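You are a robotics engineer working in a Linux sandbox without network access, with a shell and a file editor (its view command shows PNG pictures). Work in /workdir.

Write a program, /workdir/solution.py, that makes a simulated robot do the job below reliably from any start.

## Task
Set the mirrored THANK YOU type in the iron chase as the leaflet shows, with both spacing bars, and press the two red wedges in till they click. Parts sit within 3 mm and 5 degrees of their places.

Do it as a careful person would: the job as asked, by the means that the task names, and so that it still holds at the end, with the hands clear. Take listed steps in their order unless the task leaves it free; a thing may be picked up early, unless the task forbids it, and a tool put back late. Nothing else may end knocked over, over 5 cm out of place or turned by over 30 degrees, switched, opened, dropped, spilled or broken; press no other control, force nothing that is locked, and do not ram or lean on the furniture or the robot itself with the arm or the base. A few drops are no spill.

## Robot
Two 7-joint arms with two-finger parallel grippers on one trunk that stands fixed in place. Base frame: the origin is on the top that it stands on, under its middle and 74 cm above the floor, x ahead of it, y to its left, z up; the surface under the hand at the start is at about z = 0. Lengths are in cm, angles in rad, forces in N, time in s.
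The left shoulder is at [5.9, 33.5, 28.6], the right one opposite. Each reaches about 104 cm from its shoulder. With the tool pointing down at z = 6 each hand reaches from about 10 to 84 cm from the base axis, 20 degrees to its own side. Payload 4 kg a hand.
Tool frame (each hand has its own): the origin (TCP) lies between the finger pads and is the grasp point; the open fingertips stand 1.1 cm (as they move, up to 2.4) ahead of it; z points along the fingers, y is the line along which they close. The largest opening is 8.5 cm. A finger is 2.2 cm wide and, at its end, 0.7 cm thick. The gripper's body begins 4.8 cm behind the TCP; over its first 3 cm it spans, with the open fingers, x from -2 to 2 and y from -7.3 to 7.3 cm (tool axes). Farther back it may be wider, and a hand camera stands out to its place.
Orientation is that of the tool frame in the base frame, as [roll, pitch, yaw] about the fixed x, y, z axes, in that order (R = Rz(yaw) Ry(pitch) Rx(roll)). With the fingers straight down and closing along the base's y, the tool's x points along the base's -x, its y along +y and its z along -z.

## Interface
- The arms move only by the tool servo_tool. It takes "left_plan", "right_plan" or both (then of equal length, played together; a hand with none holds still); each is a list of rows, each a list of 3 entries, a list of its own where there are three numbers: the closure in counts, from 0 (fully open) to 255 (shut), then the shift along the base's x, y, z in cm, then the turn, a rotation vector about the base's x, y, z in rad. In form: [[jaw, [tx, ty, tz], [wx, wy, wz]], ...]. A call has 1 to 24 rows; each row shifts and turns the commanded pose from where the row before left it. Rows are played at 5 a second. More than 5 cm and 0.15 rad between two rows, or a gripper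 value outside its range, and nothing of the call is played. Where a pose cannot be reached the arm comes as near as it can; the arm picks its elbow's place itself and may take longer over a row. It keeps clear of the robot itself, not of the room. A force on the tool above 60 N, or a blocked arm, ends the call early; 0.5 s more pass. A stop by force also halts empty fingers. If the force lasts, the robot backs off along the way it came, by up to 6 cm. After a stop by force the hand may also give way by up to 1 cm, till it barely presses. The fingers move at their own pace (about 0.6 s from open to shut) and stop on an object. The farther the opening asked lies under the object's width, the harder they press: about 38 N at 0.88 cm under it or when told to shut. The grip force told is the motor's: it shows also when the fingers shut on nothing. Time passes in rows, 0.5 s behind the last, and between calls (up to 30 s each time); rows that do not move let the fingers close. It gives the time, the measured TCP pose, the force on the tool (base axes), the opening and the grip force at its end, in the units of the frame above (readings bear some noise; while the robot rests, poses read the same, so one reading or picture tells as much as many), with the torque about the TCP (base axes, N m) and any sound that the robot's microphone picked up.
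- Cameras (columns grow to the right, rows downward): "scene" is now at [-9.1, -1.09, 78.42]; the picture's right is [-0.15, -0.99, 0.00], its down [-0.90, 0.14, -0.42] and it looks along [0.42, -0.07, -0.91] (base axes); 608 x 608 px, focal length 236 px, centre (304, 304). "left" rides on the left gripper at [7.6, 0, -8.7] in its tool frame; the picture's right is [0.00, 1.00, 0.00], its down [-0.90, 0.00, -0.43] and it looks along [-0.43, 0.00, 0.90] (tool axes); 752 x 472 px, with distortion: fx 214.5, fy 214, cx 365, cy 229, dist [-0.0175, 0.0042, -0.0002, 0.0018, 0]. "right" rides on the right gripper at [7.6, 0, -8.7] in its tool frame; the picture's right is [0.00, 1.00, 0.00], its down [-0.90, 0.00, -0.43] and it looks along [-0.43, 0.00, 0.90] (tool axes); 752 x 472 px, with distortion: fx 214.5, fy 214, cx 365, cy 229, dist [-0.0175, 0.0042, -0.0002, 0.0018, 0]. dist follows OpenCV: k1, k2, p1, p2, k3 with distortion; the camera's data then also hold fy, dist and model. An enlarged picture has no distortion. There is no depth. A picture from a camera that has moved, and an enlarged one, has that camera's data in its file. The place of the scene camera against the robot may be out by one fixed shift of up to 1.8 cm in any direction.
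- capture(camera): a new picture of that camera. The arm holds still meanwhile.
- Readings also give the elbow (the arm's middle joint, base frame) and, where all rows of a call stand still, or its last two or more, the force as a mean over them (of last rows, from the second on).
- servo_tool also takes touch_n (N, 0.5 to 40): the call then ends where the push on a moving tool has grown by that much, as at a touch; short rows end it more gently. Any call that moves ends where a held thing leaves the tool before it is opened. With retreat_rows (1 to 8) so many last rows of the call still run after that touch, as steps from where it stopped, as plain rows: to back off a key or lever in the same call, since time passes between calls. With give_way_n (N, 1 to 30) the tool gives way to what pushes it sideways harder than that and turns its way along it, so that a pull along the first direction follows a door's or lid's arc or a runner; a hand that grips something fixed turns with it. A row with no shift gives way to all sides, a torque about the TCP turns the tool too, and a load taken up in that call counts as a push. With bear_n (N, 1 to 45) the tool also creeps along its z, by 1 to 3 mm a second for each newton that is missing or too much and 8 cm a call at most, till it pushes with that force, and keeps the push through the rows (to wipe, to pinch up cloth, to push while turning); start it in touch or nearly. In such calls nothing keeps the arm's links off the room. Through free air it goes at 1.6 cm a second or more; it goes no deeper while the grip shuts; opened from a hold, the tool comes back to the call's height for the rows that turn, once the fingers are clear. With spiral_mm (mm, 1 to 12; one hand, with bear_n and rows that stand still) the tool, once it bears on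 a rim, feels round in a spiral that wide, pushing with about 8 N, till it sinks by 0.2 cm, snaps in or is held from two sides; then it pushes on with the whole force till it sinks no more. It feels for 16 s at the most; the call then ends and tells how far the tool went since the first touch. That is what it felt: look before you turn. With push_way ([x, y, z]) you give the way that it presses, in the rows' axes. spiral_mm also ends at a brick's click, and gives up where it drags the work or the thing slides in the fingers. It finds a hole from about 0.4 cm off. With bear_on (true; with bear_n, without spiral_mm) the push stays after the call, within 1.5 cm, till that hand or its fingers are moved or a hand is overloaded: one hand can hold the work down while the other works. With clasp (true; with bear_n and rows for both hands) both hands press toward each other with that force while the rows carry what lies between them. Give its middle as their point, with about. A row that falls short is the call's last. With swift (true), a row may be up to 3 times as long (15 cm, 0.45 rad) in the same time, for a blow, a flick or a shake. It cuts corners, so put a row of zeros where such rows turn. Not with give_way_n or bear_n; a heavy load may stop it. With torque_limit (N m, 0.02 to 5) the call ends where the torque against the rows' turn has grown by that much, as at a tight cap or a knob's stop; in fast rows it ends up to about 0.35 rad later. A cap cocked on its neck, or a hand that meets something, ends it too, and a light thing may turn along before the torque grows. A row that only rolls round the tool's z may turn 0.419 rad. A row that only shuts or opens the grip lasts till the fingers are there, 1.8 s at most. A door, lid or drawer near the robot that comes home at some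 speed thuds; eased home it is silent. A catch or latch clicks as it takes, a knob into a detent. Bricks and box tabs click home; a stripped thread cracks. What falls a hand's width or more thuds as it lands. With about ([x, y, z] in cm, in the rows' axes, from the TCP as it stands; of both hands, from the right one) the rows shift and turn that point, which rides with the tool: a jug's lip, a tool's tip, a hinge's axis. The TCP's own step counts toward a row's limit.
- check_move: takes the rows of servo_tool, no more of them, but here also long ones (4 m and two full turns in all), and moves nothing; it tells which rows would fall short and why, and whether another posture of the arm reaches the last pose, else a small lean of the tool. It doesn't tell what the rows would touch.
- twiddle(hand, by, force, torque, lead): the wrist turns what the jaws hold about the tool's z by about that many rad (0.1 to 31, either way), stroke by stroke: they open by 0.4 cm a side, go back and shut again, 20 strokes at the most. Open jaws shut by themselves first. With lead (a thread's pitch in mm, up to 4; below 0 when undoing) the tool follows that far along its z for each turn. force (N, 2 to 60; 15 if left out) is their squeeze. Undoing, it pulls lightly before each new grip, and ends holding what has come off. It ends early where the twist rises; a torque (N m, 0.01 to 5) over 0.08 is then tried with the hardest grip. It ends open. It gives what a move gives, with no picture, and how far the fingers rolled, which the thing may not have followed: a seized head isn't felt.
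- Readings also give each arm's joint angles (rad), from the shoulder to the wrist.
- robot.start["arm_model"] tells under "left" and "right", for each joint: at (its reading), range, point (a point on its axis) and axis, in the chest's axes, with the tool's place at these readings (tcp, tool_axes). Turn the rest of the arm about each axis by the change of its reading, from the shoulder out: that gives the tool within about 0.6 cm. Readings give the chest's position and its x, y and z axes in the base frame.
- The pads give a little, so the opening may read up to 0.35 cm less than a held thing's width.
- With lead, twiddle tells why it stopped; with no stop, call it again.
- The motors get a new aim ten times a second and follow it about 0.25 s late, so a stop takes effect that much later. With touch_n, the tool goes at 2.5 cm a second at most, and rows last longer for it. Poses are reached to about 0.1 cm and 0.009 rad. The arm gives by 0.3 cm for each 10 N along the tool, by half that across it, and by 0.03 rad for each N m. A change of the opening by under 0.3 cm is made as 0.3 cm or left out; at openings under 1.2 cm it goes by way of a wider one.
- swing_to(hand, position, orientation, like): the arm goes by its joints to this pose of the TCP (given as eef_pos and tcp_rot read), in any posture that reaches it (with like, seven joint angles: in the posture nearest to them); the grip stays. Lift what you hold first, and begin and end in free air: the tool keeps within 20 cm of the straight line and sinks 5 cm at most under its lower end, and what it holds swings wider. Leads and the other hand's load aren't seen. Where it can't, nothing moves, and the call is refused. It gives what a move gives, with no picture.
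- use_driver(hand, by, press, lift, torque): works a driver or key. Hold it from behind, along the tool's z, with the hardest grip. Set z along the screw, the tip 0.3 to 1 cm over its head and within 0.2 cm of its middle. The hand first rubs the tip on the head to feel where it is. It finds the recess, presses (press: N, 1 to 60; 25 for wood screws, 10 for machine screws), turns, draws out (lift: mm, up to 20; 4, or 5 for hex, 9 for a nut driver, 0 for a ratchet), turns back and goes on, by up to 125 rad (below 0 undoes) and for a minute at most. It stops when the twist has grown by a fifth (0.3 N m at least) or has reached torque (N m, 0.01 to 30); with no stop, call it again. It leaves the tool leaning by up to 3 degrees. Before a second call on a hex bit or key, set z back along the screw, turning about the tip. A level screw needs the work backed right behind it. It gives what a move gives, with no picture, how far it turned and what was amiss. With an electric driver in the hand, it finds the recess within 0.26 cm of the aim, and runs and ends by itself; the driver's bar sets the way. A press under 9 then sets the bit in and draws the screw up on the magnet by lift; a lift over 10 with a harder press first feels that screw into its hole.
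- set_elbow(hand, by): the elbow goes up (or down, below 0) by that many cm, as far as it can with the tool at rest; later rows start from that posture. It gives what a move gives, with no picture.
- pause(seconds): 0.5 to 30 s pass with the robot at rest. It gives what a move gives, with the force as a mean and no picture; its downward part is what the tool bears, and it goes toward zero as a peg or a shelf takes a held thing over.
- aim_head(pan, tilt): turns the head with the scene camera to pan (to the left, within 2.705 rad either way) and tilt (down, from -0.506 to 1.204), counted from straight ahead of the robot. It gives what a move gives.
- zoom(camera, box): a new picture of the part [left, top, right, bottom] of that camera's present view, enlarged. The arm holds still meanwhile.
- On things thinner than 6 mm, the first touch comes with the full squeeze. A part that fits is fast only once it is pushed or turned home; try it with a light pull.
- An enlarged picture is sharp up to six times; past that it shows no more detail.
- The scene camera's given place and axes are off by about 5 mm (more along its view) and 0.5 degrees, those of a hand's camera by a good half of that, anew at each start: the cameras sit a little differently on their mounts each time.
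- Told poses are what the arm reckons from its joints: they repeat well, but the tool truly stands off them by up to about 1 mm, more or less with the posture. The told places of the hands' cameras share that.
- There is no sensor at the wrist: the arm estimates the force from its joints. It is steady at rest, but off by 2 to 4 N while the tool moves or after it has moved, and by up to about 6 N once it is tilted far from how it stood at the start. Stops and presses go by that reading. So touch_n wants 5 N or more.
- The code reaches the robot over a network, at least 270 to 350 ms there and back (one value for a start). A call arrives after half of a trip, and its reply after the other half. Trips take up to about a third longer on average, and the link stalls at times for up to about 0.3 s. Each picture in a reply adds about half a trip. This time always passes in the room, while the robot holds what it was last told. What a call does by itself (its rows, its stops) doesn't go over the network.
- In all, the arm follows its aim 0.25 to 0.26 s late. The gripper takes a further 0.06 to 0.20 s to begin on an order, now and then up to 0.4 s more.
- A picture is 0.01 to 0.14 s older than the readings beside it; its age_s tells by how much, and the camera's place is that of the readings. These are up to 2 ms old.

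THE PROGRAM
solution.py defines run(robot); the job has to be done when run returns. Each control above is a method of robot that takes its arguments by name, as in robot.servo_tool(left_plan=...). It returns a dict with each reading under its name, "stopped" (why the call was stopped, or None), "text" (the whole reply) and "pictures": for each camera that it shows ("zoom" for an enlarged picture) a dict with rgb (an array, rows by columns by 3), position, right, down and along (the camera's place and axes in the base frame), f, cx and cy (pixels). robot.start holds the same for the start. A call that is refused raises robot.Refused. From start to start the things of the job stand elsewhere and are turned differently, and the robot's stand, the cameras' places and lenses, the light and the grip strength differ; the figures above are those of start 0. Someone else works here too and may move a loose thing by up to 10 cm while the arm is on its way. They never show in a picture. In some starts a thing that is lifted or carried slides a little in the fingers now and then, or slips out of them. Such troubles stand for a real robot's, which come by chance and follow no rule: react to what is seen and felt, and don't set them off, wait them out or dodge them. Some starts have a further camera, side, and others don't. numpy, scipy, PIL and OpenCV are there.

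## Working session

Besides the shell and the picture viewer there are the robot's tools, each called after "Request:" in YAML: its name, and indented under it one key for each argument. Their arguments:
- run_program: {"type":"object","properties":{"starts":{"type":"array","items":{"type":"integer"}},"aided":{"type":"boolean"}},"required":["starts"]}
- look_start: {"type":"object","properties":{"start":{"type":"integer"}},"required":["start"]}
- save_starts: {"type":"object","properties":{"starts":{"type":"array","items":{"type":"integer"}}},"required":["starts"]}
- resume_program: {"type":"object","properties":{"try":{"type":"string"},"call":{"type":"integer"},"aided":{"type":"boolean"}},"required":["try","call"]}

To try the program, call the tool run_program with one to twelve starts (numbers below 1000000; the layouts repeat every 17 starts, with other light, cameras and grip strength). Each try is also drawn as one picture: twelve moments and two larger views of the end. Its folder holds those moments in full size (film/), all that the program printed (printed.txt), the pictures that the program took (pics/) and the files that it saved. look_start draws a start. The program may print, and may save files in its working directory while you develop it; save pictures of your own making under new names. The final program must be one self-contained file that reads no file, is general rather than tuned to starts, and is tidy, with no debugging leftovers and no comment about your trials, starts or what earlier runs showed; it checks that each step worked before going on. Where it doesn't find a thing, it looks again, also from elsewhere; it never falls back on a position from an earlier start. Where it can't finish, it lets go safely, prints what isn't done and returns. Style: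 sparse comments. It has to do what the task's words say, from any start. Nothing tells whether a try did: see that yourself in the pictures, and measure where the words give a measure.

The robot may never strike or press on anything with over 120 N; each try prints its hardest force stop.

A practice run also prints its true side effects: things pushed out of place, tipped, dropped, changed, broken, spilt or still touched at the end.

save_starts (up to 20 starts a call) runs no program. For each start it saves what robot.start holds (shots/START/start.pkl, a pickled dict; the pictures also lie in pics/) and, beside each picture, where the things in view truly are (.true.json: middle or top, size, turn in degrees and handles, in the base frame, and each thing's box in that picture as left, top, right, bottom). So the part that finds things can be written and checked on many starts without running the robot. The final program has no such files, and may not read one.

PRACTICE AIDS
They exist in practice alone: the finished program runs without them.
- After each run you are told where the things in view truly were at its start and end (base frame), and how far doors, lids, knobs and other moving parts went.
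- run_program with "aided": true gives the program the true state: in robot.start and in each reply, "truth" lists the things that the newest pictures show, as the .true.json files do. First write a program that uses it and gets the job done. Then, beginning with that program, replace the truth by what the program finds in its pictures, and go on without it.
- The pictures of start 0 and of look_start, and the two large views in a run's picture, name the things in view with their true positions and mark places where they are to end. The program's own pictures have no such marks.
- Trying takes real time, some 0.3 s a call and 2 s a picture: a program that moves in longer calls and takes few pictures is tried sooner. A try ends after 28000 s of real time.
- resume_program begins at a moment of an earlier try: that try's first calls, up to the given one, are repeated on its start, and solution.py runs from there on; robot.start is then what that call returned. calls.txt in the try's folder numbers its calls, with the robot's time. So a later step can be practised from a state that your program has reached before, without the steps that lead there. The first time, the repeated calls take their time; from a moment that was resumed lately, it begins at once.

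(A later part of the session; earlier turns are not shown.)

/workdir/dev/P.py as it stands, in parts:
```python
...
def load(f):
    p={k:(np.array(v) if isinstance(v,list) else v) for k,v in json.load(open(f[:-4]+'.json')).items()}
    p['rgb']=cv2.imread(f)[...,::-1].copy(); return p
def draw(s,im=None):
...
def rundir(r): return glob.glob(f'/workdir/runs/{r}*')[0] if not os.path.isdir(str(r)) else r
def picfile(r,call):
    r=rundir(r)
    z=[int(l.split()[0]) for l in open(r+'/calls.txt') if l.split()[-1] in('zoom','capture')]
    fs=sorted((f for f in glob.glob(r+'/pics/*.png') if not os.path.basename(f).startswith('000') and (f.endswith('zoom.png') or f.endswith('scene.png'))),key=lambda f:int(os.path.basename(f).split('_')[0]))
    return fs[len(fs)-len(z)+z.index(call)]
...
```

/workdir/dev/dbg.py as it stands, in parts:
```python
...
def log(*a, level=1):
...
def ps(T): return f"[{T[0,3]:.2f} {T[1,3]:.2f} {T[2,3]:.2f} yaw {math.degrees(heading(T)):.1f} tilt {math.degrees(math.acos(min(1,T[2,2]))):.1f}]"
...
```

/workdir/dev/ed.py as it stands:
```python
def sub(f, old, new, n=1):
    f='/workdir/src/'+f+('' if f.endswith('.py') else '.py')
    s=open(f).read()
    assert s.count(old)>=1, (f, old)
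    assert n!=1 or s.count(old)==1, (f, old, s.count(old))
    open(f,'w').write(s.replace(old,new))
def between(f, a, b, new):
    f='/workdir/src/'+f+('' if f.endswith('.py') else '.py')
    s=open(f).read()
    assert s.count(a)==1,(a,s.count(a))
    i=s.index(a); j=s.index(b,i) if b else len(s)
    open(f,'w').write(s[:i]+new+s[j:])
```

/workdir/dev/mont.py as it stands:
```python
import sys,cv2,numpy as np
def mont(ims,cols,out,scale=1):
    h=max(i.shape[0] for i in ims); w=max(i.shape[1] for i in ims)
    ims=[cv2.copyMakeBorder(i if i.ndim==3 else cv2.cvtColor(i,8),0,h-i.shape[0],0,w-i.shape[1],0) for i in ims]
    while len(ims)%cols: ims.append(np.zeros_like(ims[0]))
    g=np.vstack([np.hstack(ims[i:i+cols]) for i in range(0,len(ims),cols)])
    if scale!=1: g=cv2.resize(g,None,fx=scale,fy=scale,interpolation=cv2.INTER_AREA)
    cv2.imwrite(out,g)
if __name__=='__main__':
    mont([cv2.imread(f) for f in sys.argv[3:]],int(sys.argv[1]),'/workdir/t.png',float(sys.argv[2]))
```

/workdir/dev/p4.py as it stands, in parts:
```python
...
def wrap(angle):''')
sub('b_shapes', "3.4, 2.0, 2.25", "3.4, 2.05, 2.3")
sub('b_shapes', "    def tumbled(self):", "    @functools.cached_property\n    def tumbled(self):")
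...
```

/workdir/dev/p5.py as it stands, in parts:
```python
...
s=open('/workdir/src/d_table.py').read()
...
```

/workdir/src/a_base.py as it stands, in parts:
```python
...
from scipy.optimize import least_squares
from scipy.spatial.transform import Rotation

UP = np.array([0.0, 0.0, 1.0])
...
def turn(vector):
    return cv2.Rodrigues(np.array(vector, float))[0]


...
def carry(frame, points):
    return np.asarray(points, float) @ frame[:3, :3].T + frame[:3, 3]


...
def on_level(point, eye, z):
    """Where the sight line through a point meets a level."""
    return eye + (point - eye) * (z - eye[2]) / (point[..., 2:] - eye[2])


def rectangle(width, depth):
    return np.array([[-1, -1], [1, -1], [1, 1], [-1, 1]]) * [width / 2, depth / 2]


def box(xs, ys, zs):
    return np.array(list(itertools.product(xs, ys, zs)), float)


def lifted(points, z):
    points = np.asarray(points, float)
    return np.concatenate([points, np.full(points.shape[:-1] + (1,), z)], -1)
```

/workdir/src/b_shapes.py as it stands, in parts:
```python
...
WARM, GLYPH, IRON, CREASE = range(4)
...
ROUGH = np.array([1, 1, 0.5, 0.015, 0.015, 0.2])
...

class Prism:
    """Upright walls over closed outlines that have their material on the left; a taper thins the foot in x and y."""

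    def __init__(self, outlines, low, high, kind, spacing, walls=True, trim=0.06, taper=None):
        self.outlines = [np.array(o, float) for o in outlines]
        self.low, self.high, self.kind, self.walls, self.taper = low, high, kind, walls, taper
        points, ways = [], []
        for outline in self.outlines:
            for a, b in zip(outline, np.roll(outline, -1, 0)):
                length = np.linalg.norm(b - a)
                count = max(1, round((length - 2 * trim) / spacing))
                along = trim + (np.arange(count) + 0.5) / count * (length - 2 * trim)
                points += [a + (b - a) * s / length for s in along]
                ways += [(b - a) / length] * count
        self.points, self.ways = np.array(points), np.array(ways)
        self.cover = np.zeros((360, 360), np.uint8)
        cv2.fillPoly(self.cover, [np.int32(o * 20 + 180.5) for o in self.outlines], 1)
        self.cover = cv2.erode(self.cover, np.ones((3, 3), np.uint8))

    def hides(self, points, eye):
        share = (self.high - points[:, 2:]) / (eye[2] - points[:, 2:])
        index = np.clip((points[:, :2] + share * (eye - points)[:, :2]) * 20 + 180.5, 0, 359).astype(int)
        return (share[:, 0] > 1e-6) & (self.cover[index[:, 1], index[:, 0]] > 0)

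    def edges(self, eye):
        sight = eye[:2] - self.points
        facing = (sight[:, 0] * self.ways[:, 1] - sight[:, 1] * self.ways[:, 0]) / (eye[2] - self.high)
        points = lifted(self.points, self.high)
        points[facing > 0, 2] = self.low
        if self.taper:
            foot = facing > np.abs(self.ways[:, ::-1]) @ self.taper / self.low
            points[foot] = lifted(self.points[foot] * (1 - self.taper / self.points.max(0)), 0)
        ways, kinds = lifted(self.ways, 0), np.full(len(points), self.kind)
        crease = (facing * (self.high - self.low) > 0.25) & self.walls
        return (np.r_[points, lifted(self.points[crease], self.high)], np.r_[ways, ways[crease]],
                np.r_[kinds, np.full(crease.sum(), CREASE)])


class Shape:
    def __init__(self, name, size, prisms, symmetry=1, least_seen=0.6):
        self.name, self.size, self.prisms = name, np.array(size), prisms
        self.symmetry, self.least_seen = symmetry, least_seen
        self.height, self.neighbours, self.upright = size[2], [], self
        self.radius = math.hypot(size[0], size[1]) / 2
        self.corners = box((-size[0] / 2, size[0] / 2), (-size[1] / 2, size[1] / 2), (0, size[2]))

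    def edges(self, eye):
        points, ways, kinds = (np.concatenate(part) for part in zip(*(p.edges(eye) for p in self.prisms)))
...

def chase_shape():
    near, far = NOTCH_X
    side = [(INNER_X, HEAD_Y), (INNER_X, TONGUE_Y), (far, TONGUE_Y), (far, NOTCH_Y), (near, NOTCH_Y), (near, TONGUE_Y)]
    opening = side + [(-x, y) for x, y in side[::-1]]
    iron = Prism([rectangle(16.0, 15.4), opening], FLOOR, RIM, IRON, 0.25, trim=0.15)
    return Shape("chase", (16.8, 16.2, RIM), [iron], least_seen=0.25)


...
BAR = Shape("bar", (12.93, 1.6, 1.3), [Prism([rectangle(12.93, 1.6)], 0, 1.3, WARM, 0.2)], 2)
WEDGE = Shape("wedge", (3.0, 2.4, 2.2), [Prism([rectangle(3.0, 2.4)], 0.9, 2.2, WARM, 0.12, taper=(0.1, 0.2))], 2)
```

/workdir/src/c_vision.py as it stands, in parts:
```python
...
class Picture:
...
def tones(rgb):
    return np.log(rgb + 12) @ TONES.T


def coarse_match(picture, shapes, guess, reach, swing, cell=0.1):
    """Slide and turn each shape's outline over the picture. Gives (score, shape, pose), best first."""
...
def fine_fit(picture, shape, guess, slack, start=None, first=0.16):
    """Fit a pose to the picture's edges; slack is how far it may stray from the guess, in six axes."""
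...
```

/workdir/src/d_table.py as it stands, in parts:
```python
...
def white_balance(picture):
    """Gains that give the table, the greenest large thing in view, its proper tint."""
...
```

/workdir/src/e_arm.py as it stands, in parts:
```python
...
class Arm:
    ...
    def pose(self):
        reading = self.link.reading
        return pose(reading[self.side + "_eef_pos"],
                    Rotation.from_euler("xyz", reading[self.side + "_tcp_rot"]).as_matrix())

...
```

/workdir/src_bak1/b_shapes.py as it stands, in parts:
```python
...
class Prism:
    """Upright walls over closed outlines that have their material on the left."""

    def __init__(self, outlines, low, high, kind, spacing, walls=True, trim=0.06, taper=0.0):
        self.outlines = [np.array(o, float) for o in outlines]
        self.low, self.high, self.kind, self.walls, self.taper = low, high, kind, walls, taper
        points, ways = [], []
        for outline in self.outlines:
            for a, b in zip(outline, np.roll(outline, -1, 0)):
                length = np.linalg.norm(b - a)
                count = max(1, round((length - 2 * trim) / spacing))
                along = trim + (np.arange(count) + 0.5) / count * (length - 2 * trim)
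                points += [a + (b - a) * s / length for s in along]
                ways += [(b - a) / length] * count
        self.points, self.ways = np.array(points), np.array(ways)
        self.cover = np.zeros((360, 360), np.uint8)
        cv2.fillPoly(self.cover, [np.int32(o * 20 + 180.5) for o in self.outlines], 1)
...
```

View /workdir/t.png

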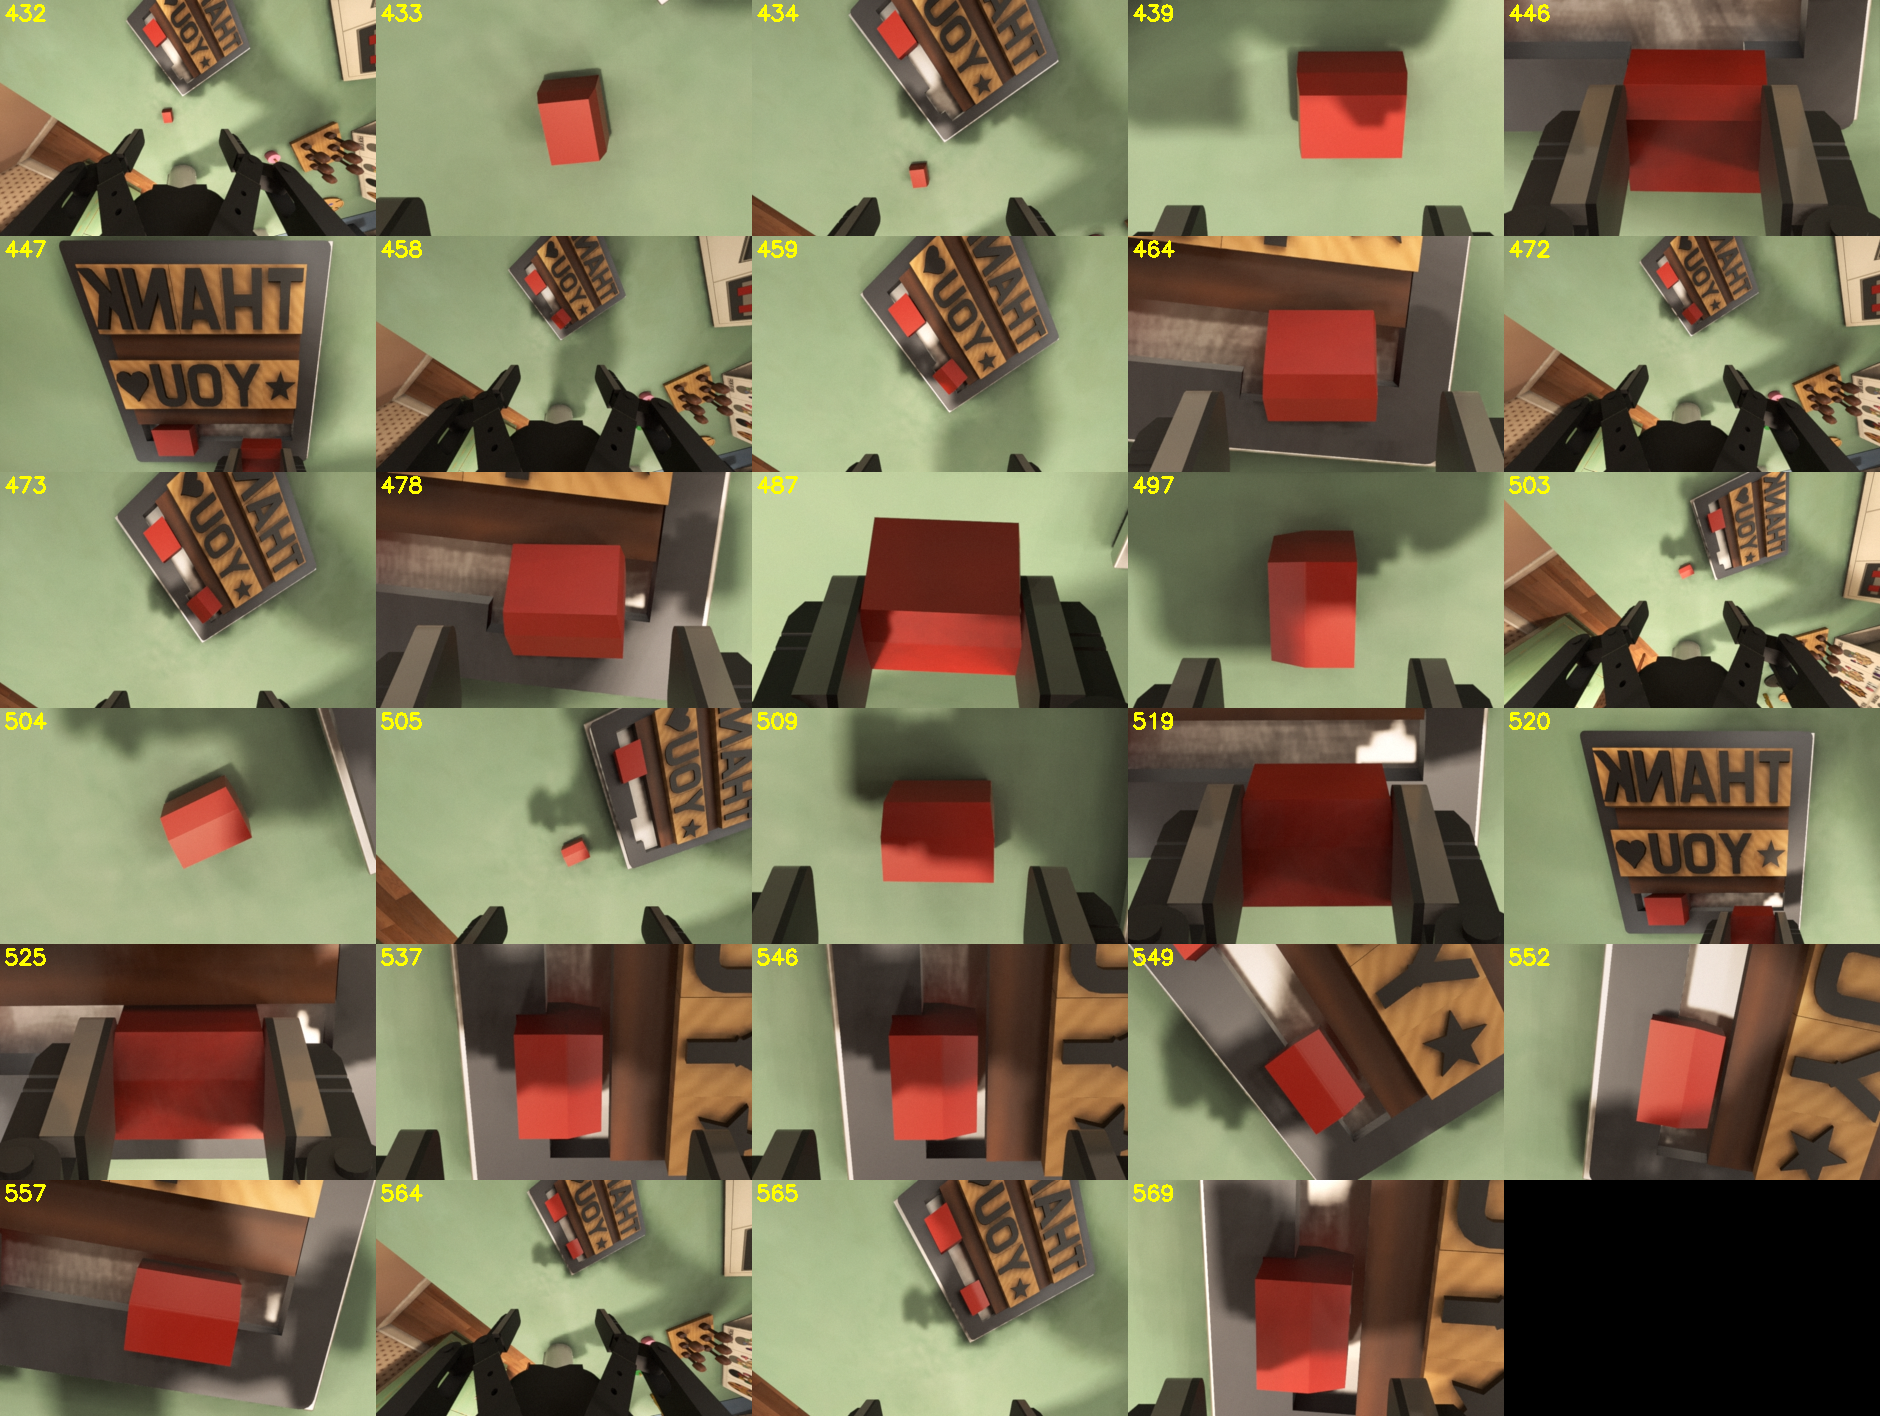

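View /workdir/t2.png

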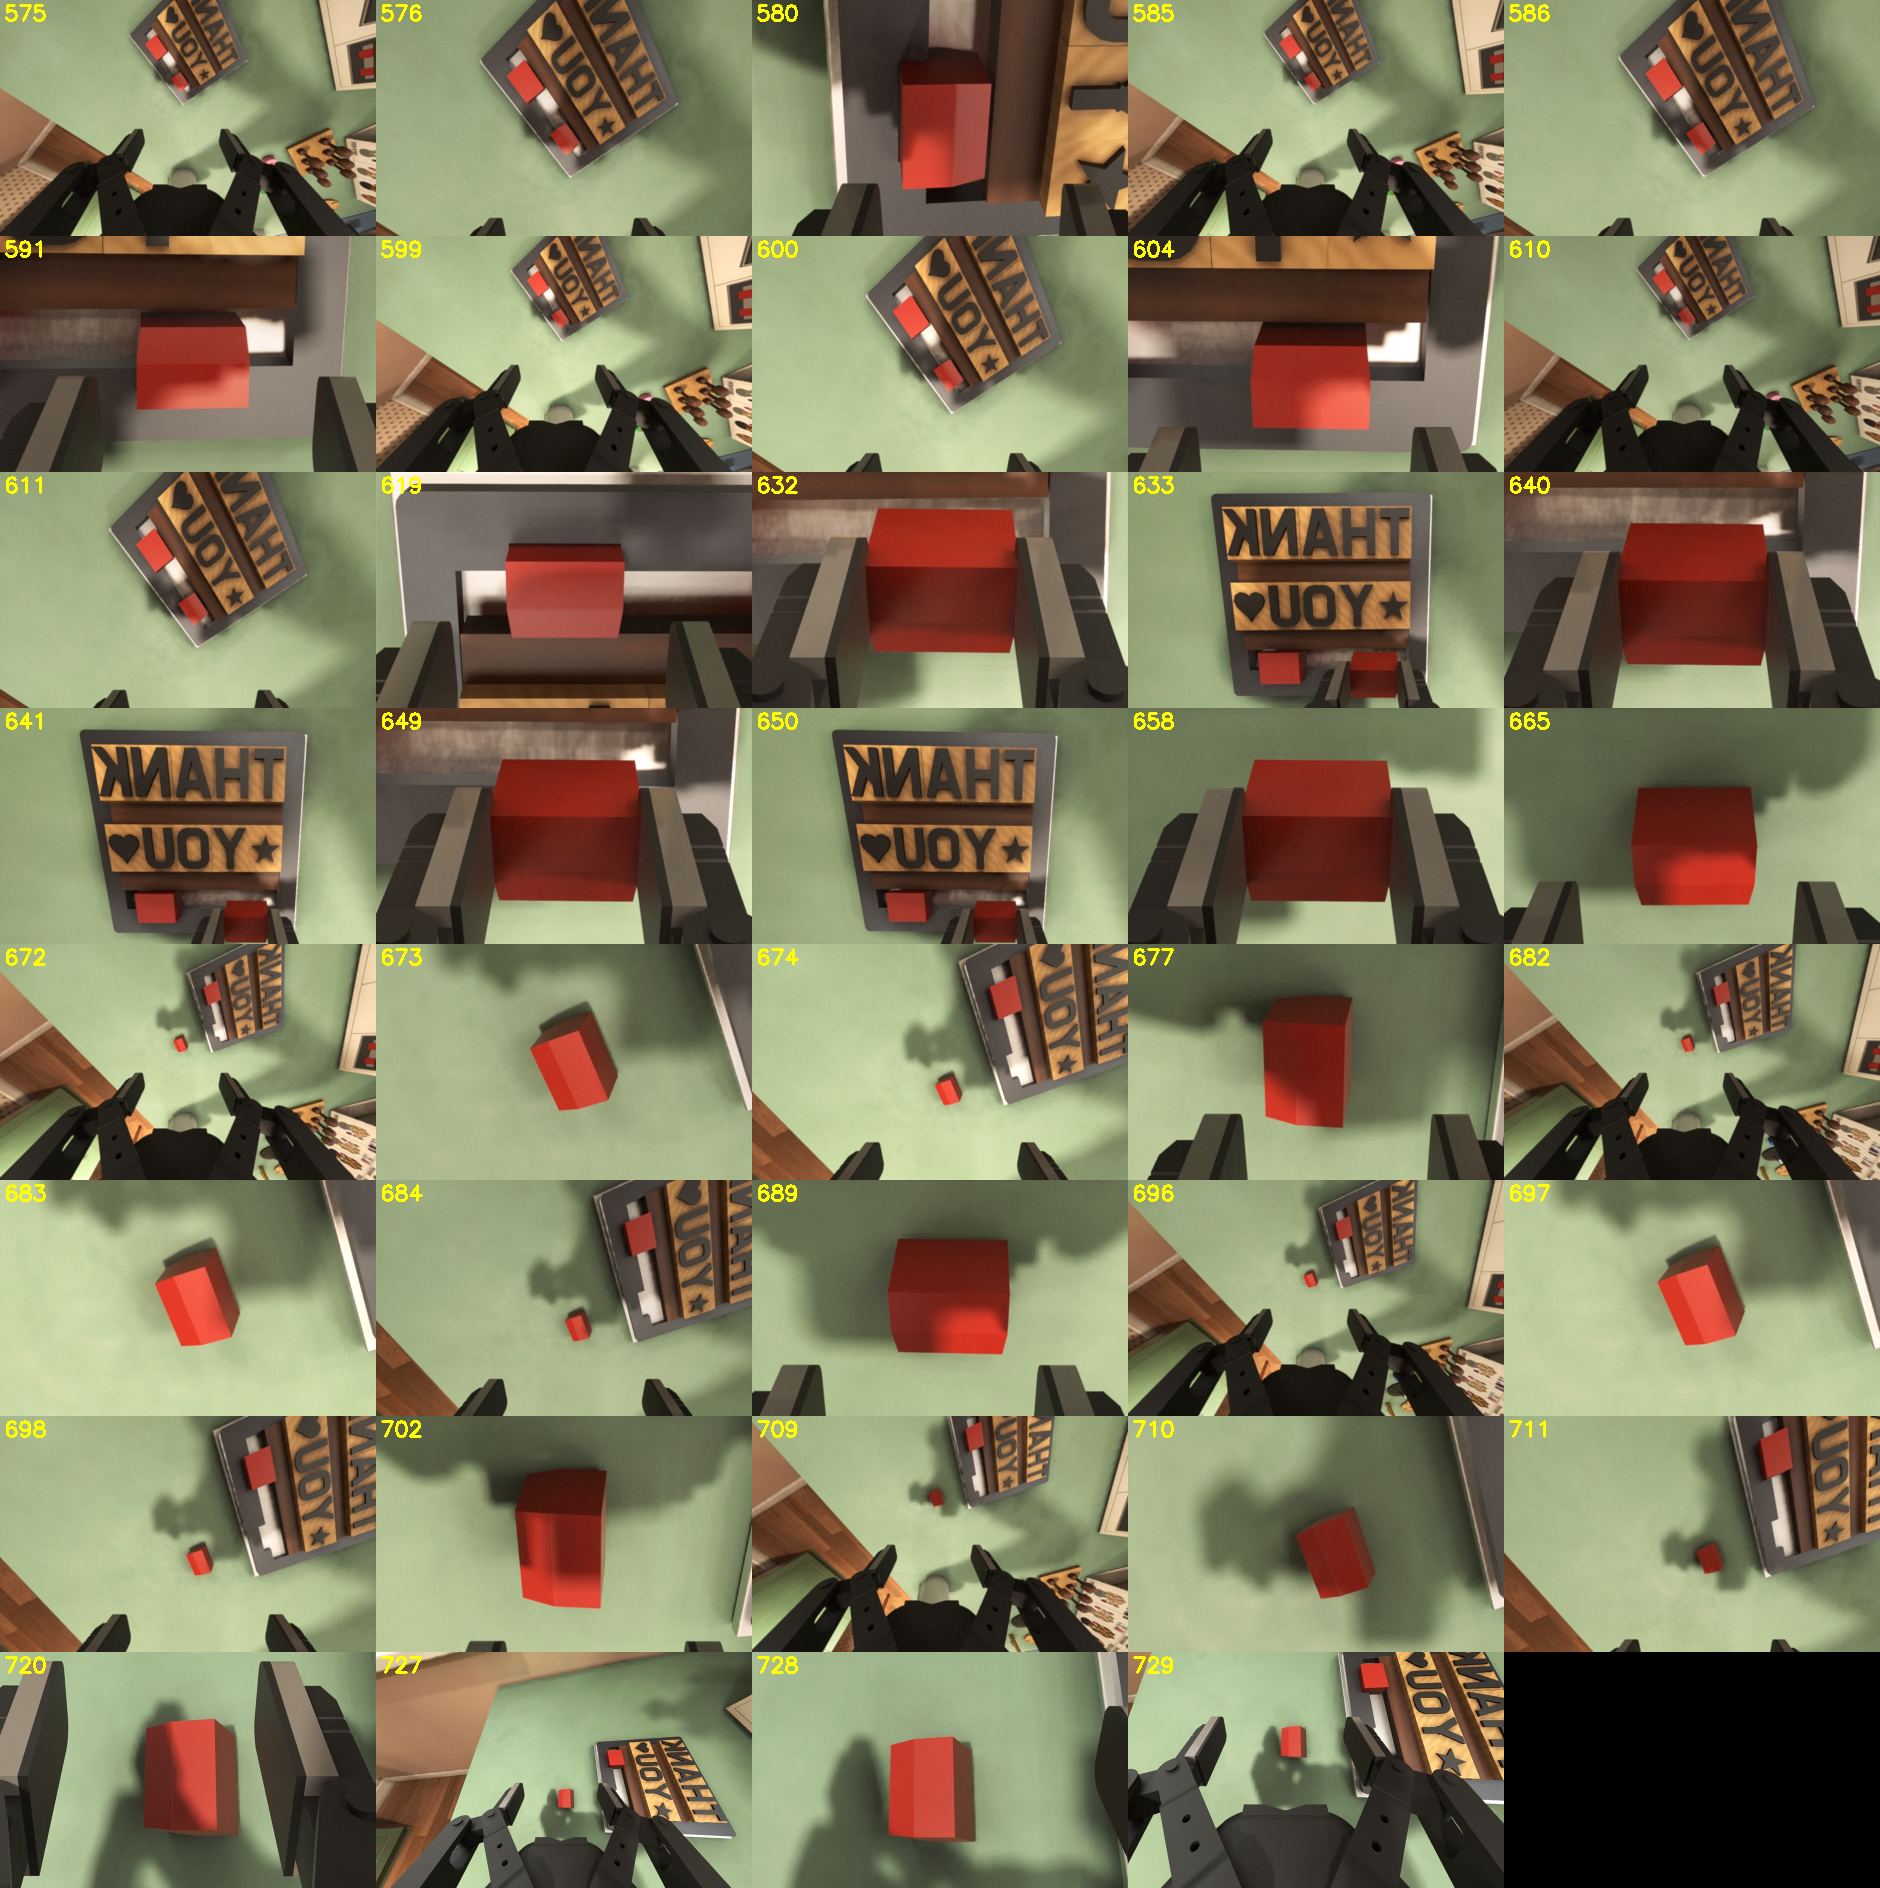

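```bash
cd /workdir/dev; python3 - <<'E'
from ed import *
sub('a_base','from scipy.spatial.transform import Rotation','from scipy.spatial import ConvexHull\nfrom scipy.spatial.transform import Rotation')
sub('b_shapes','''    """Upright walls over closed outlines that have their material on the left; a taper thins the foot in x and y."""

    def __init__(self, outlines, low, high, kind, spacing, walls=True, trim=0.06, taper=None):
        self.outlines = [np.array(o, float) for o in outlines]
        self.low, self.high, self.kind, self.walls, self.taper = low, high, kind, walls, taper
        points, ways = [], []
        for outline in self.outlines:
            for a, b in zip(outline, np.roll(outline, -1, 0)):
                length = np.linalg.norm(b - a)
                count = max(1, round((length - 2 * trim) / spacing))
                along = trim + (np.arange(count) + 0.5) / count * (length - 2 * trim)
                points += [a + (b - a) * s / length for s in along]
                ways += [(b - a) / length] * count
        self.points, self.ways = np.array(points), np.array(ways)
''','''    """Upright walls over closed outlines that have their material on the left."""

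    def __init__(self, outlines, low, high, kind, spacing, walls=True, trim=0.06):
        self.outlines = [np.array(o, float) for o in outlines]
        self.low, self.high, self.kind, self.walls = low, high, kind, walls
        runs = [dotted(a, b, spacing, trim) for o in self.outlines for a, b in zip(o, np.roll(o, -1, 0))]
        self.points, self.ways = (np.concatenate(part) for part in zip(*runs))
''')
sub('b_shapes','''class Prism:
''','''def dotted(a, b, spacing, trim):
    """Points along an edge, and its direction at each."""
    length = np.linalg.norm(b - a)
    count = max(1, round((length - 2 * trim) / spacing))
    along = trim + (np.arange(count) + 0.5) / count * (length - 2 * trim)
    ways = np.tile((b - a) / length, (count, 1))
    return a + along[:, None] * ways, ways


class Prism:
''')
sub('b_shapes','''        if self.taper:
            foot = facing > np.abs(self.ways[:, ::-1]) @ self.taper / self.low
            points[foot] = lifted(self.points[foot] * (1 - self.taper / self.points.max(0)), 0)
''','')
sub('b_shapes','''class Shape:
''','''class Facets:
    """The convex body round some corners."""

    def __init__(self, corners):
        self.corners, self.high, self.kind = corners, corners[:, 2].max(), WARM
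        self.planes = np.unique(ConvexHull(corners).equations.round(6), axis=0)
        on_plane = np.abs(lifted(corners, 1) @ self.planes.T) < 1e-4
        runs = []
        for i, j in itertools.combinations(range(len(self.planes)), 2):
            ends = corners[on_plane[:, i] & on_plane[:, j]]
            if len(ends) == 2:
                way = np.cross(self.planes[i, :3], self.planes[j, :3])
                points, ways = dotted(*ends[np.argsort(ends @ way)], 0.12, 0.06)
                runs.append((points, ways, np.tile([i, j], (len(points), 1))))
        self.points, self.ways, self.faces = (np.concatenate(part) for part in zip(*runs))

    def hides(self, points, _):
        return np.zeros(len(points), bool)

    def edges(self, eye):
        left, right = (self.planes @ lifted(eye, 1) / np.linalg.norm(eye))[self.faces].T
        outline = left * right < 0
        keep = outline | (np.minimum(left, right) > 0.15)
        return self.points[keep], (self.ways * np.sign(left)[:, None])[keep], np.where(outline, WARM, CREASE)[keep]


class Shape:
''')
E
cat > wfit.py <<'E'
import re
src=open('/workdir/dev/P.py').read()
import sys,glob
t=open('/workdir/src/b_shapes.py').read()
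E
sed -n '/@functools.cached_property/,/return boxes/p' ../src/b_shapes.py; grep -n "tumbled\|upright" ../src/*.py | cut -c1-170
```

```text
    def tumbled(self):
        """The plain boxes that this part shows when it lies on a side or on its face. Rolls about x bring it up."""
        width, depth, height = *self.size[:2], self.prisms[0].high
        sizes = [(width, height, depth), (depth, height, width), (depth, width, self.height)]
        boxes = [Shape(self.name, size, [Prism([rectangle(*size[:2])], 0, size[2], WARM, 0.16)], 2)
                 for size in (sizes if width < 4 else sizes[:1])]
        for plain in boxes:
            plain.upright = self
        return boxes
../src/b_shapes.py:87:        self.height, self.neighbours, self.upright = size[2], [], self
../src/b_shapes.py:117:    def tumbled(self):
../src/b_shapes.py:124:            plain.upright = self
../src/c_vision.py:213:    low, high = {BAR: (0.08, 0.55), WEDGE: (0.12, 9)}.get(shape.upright, (-9, 0.5))
../src/c_vision.py:214:    return low < redness < high and (shape is shape.upright or np.percentile(tones(top)[:, WARM], 10) > 0.08)
../src/c_vision.py:249:    for body, level in itertools.product([shape] + shape.tumbled, levels):
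../src/e_arm.py:155:        """Below 1 where the wrist crowds the shoulder or the upper arm stands so upright that it may flip."""
../src/e_arm.py:157:        upright = self.fore ** 2 - (self.upper * math.cos(LEAST_LEAN) - wrist[2]) ** 2
../src/e_arm.py:159:                                            self.upper * math.sin(LEAST_LEAN) + math.sqrt(max(upright, 0)))
../src/f_bench.py:76:                if sum(p.shape.upright is shape and p.quality >= least for p in self.loose) < wanted.count(shape)]
../src/f_bench.py:89:            log("  found", sighting.shape.name, ps(frame), round(sighting.support, 2), "" if sighting.shape is sighting.shape.upright else f"TUMBLED 
../src/g_job.py:87:        quarters = range(0, 4, 2 if shape.upright is BAR else 1)
../src/g_job.py:153:        elif shape is shape.upright:
../src/g_job.py:158:        if sighting is None or sighting.support < (FOUND if shape is shape.upright else 0.5):
../src/g_job.py:237:        """Put a tumbled part down tipped past its edge, so that it comes to rest on its next side."""
../src/g_job.py:252:        self.look_near(hold.arm, part.shape.upright, self.rolled[:3, 3])
../src/g_job.py:388:            if part.shape in slot.shape.tumbled:
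```

```bash
cd /workdir/dev; python3 - <<'E'
from ed import *
between('b_shapes','''        """The plain boxes that''','def chase_shape','''        """What this part looks like on a side, an end or its face. Rolls about x bring it up."""
        body, (width, depth, height) = self.prisms[0], self.size
        if isinstance(body, Facets):
            side = turn([-math.pi / 2, 0, 0])
            stances = [faceted(self.name, body.corners @ axes.T, symmetry)
                       for axes, symmetry in ((side, 1), (side @ turn(UP * math.pi / 2), 1), (side @ side, 2))]
        else:
            sizes = [(width, body.high, depth), (depth, body.high, width), (depth, width, height)]
            stances = [Shape(self.name, size, [Prism([rectangle(*size[:2])], 0, size[2], WARM, 0.16)], 2)
                       for size in (sizes if width < 4 else sizes[:1])]
        for stance in stances:
            stance.upright = self
        return stances


def faceted(name, corners, symmetry):
    size = np.ptp(corners, axis=0)
    return Shape(name, size, [Facets(corners - corners.min(0) - size * [0.5, 0.5, 0])], symmetry)


''')
sub('b_shapes','''WEDGE = Shape("wedge", (3.0, 2.4, 2.2), [Prism([rectangle(3.0, 2.4)], 0.9, 2.2, WARM, 0.12, taper=(0.1, 0.2))], 2)''',
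'''WEDGE = faceted("wedge", np.r_[box((-1.5, 1.5), (-1.2, 1.2), (0.9, 2.2)), box((-1.4, 1.4), (-1.0, 1.0), (0,))], 2)''')
E
cat > w300.py <<'E'
exec(open('/workdir/dev/P.py').read())
LEVEL=0
r=rundir('040_start300')
G=white_balance(Picture(load(r+'/pics/000_left.png')))
def P(c): return Picture(load(picfile(r,c)),G)
def red_at(p,z=1.8):
    t=tones(p.rgb); red=cv2.GaussianBlur((np.log(p.rgb+12)@[1,-1.5,.5]>0.45).astype(np.float32),(0,0),8)
    n,lab,st,ce=cv2.connectedComponentsWithStats((red>.5).astype(np.uint8))
    i=1+np.argmin([np.linalg.norm(c-[376,236]) if s[4]>400 else 1e9 for s,c in zip(st[1:],ce[1:])])
    ray=carry(p.camera,[*((ce[i]-p.centre)/p.focal),1]); return on_level(ray,p.eye,z)*[1,1,0]
TABLE=[433,439,497,504,509,665,673,677,683,689,697,702,710,720,728]
E
cat > w1.py <<'E'
exec(open('/workdir/dev/w300.py').read())
S=[]
for c in TABLE:
    p=P(c); place=red_at(p)
    opts=coarse_match(p,[WEDGE]+WEDGE.tumbled,pose(place),1.5,math.pi)
    F=[fine_fit(p,sh,fr,ROUGH) for sc,sh,fr in opts]
    names=[WEDGE]+WEDGE.tumbled
    print(c,[(names.index(o[1]),round(o[0],2),round(s.support,2)) for o,s in zip(opts,F)])
    b=max(F,key=lambda s:s.support); print('    ',ps(b.pose)); S.append(b)
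ims=[cv2.resize(draw(s),(564,354),interpolation=cv2.INTER_AREA) for s in S]
cv2.imwrite('/workdir/t.png',np.vstack([np.hstack(ims[k:k+3]) for k in range(0,15,3)]))
E
python3 w1.py
```

```text
433 [(3, 0.79, 0.98), (0, 0.75, 0.71), (1, 0.71, 0.57), (2, 0.62, 0.29)]
     [18.25 54.09 0.16 yaw 56.0 tilt 0.3]
439 [(3, 0.83, 1.0), (1, 0.79, 0.74), (0, 0.78, 0.59), (2, 0.57, 0.24)]
     [18.81 53.44 0.13 yaw 56.0 tilt 0.3]
497 [(3, 0.78, 0.47), (1, 0.78, 0.95), (0, 0.76, 0.63), (2, 0.74, 0.6)]
     [19.36 60.52 0.22 yaw 179.6 tilt 0.3]
504 [(1, 0.82, 1.0), (0, 0.81, 0.66), (3, 0.76, 0.55), (2, 0.64, 0.62)]
     [18.76 60.80 0.16 yaw 179.7 tilt 0.4]
509 [(1, 0.81, 0.95), (0, 0.8, 0.68), (3, 0.76, 0.69), (2, 0.6, 0.33)]
     [18.59 60.66 0.25 yaw 179.5 tilt 0.7]
665 [(1, 0.8, 0.67), (0, 0.75, 0.47), (3, 0.74, 0.6), (2, 0.58, 0.5)]
     [19.38 60.28 0.70 yaw 87.1 tilt 1.2]
673 [(0, 0.73, 0.3), (1, 0.67, 0.24), (3, 0.66, 0.25), (2, 0.63, 0.18)]
     [18.42 60.68 0.42 yaw 86.4 tilt 0.3]
677 [(2, 0.71, 0.5), (1, 0.71, 0.46), (3, 0.7, 0.42), (0, 0.7, 0.42)]
     [18.01 59.84 -0.92 yaw -3.4 tilt 0.8]
683 [(0, 0.73, 0.27), (1, 0.67, 0.32), (3, 0.67, 0.38), (2, 0.64, 0.32)]
     [18.28 60.74 0.62 yaw 86.5 tilt 2.2]
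689 [(1, 0.79, 0.64), (0, 0.78, 0.53), (3, 0.75, 0.56), (2, 0.55, 0.51)]
     [19.39 60.27 0.67 yaw 87.0 tilt 1.8]
697 [(0, 0.73, 0.33), (3, 0.66, 0.21), (1, 0.66, 0.39), (2, 0.64, 0.22)]
     [18.20 60.61 -0.10 yaw -93.5 tilt 0.1]
702 [(1, 0.75, 0.51), (3, 0.74, 0.54), (2, 0.69, 0.43), (0, 0.68, 0.52)]
     [18.13 60.58 0.14 yaw 85.3 tilt 0.8]
710 [(0, 0.81, 0.4), (1, 0.76, 0.44), (3, 0.72, 0.3), (2, 0.69, 0.64)]
     [18.06 60.59 -1.90 yaw 86.9 tilt 0.7]
720 [(0, 0.78, 0.53), (1, 0.75, 0.46), (3, 0.73, 0.52), (2, 0.66, 0.55)]
     [18.94 59.58 1.32 yaw 86.3 tilt 2.1]
728 [(0, 0.8, 0.33), (1, 0.79, 0.34), (3, 0.75, 0.5), (2, 0.65, 0.67)]
     [18.97 59.60 1.69 yaw 86.0 tilt 2.5]
```

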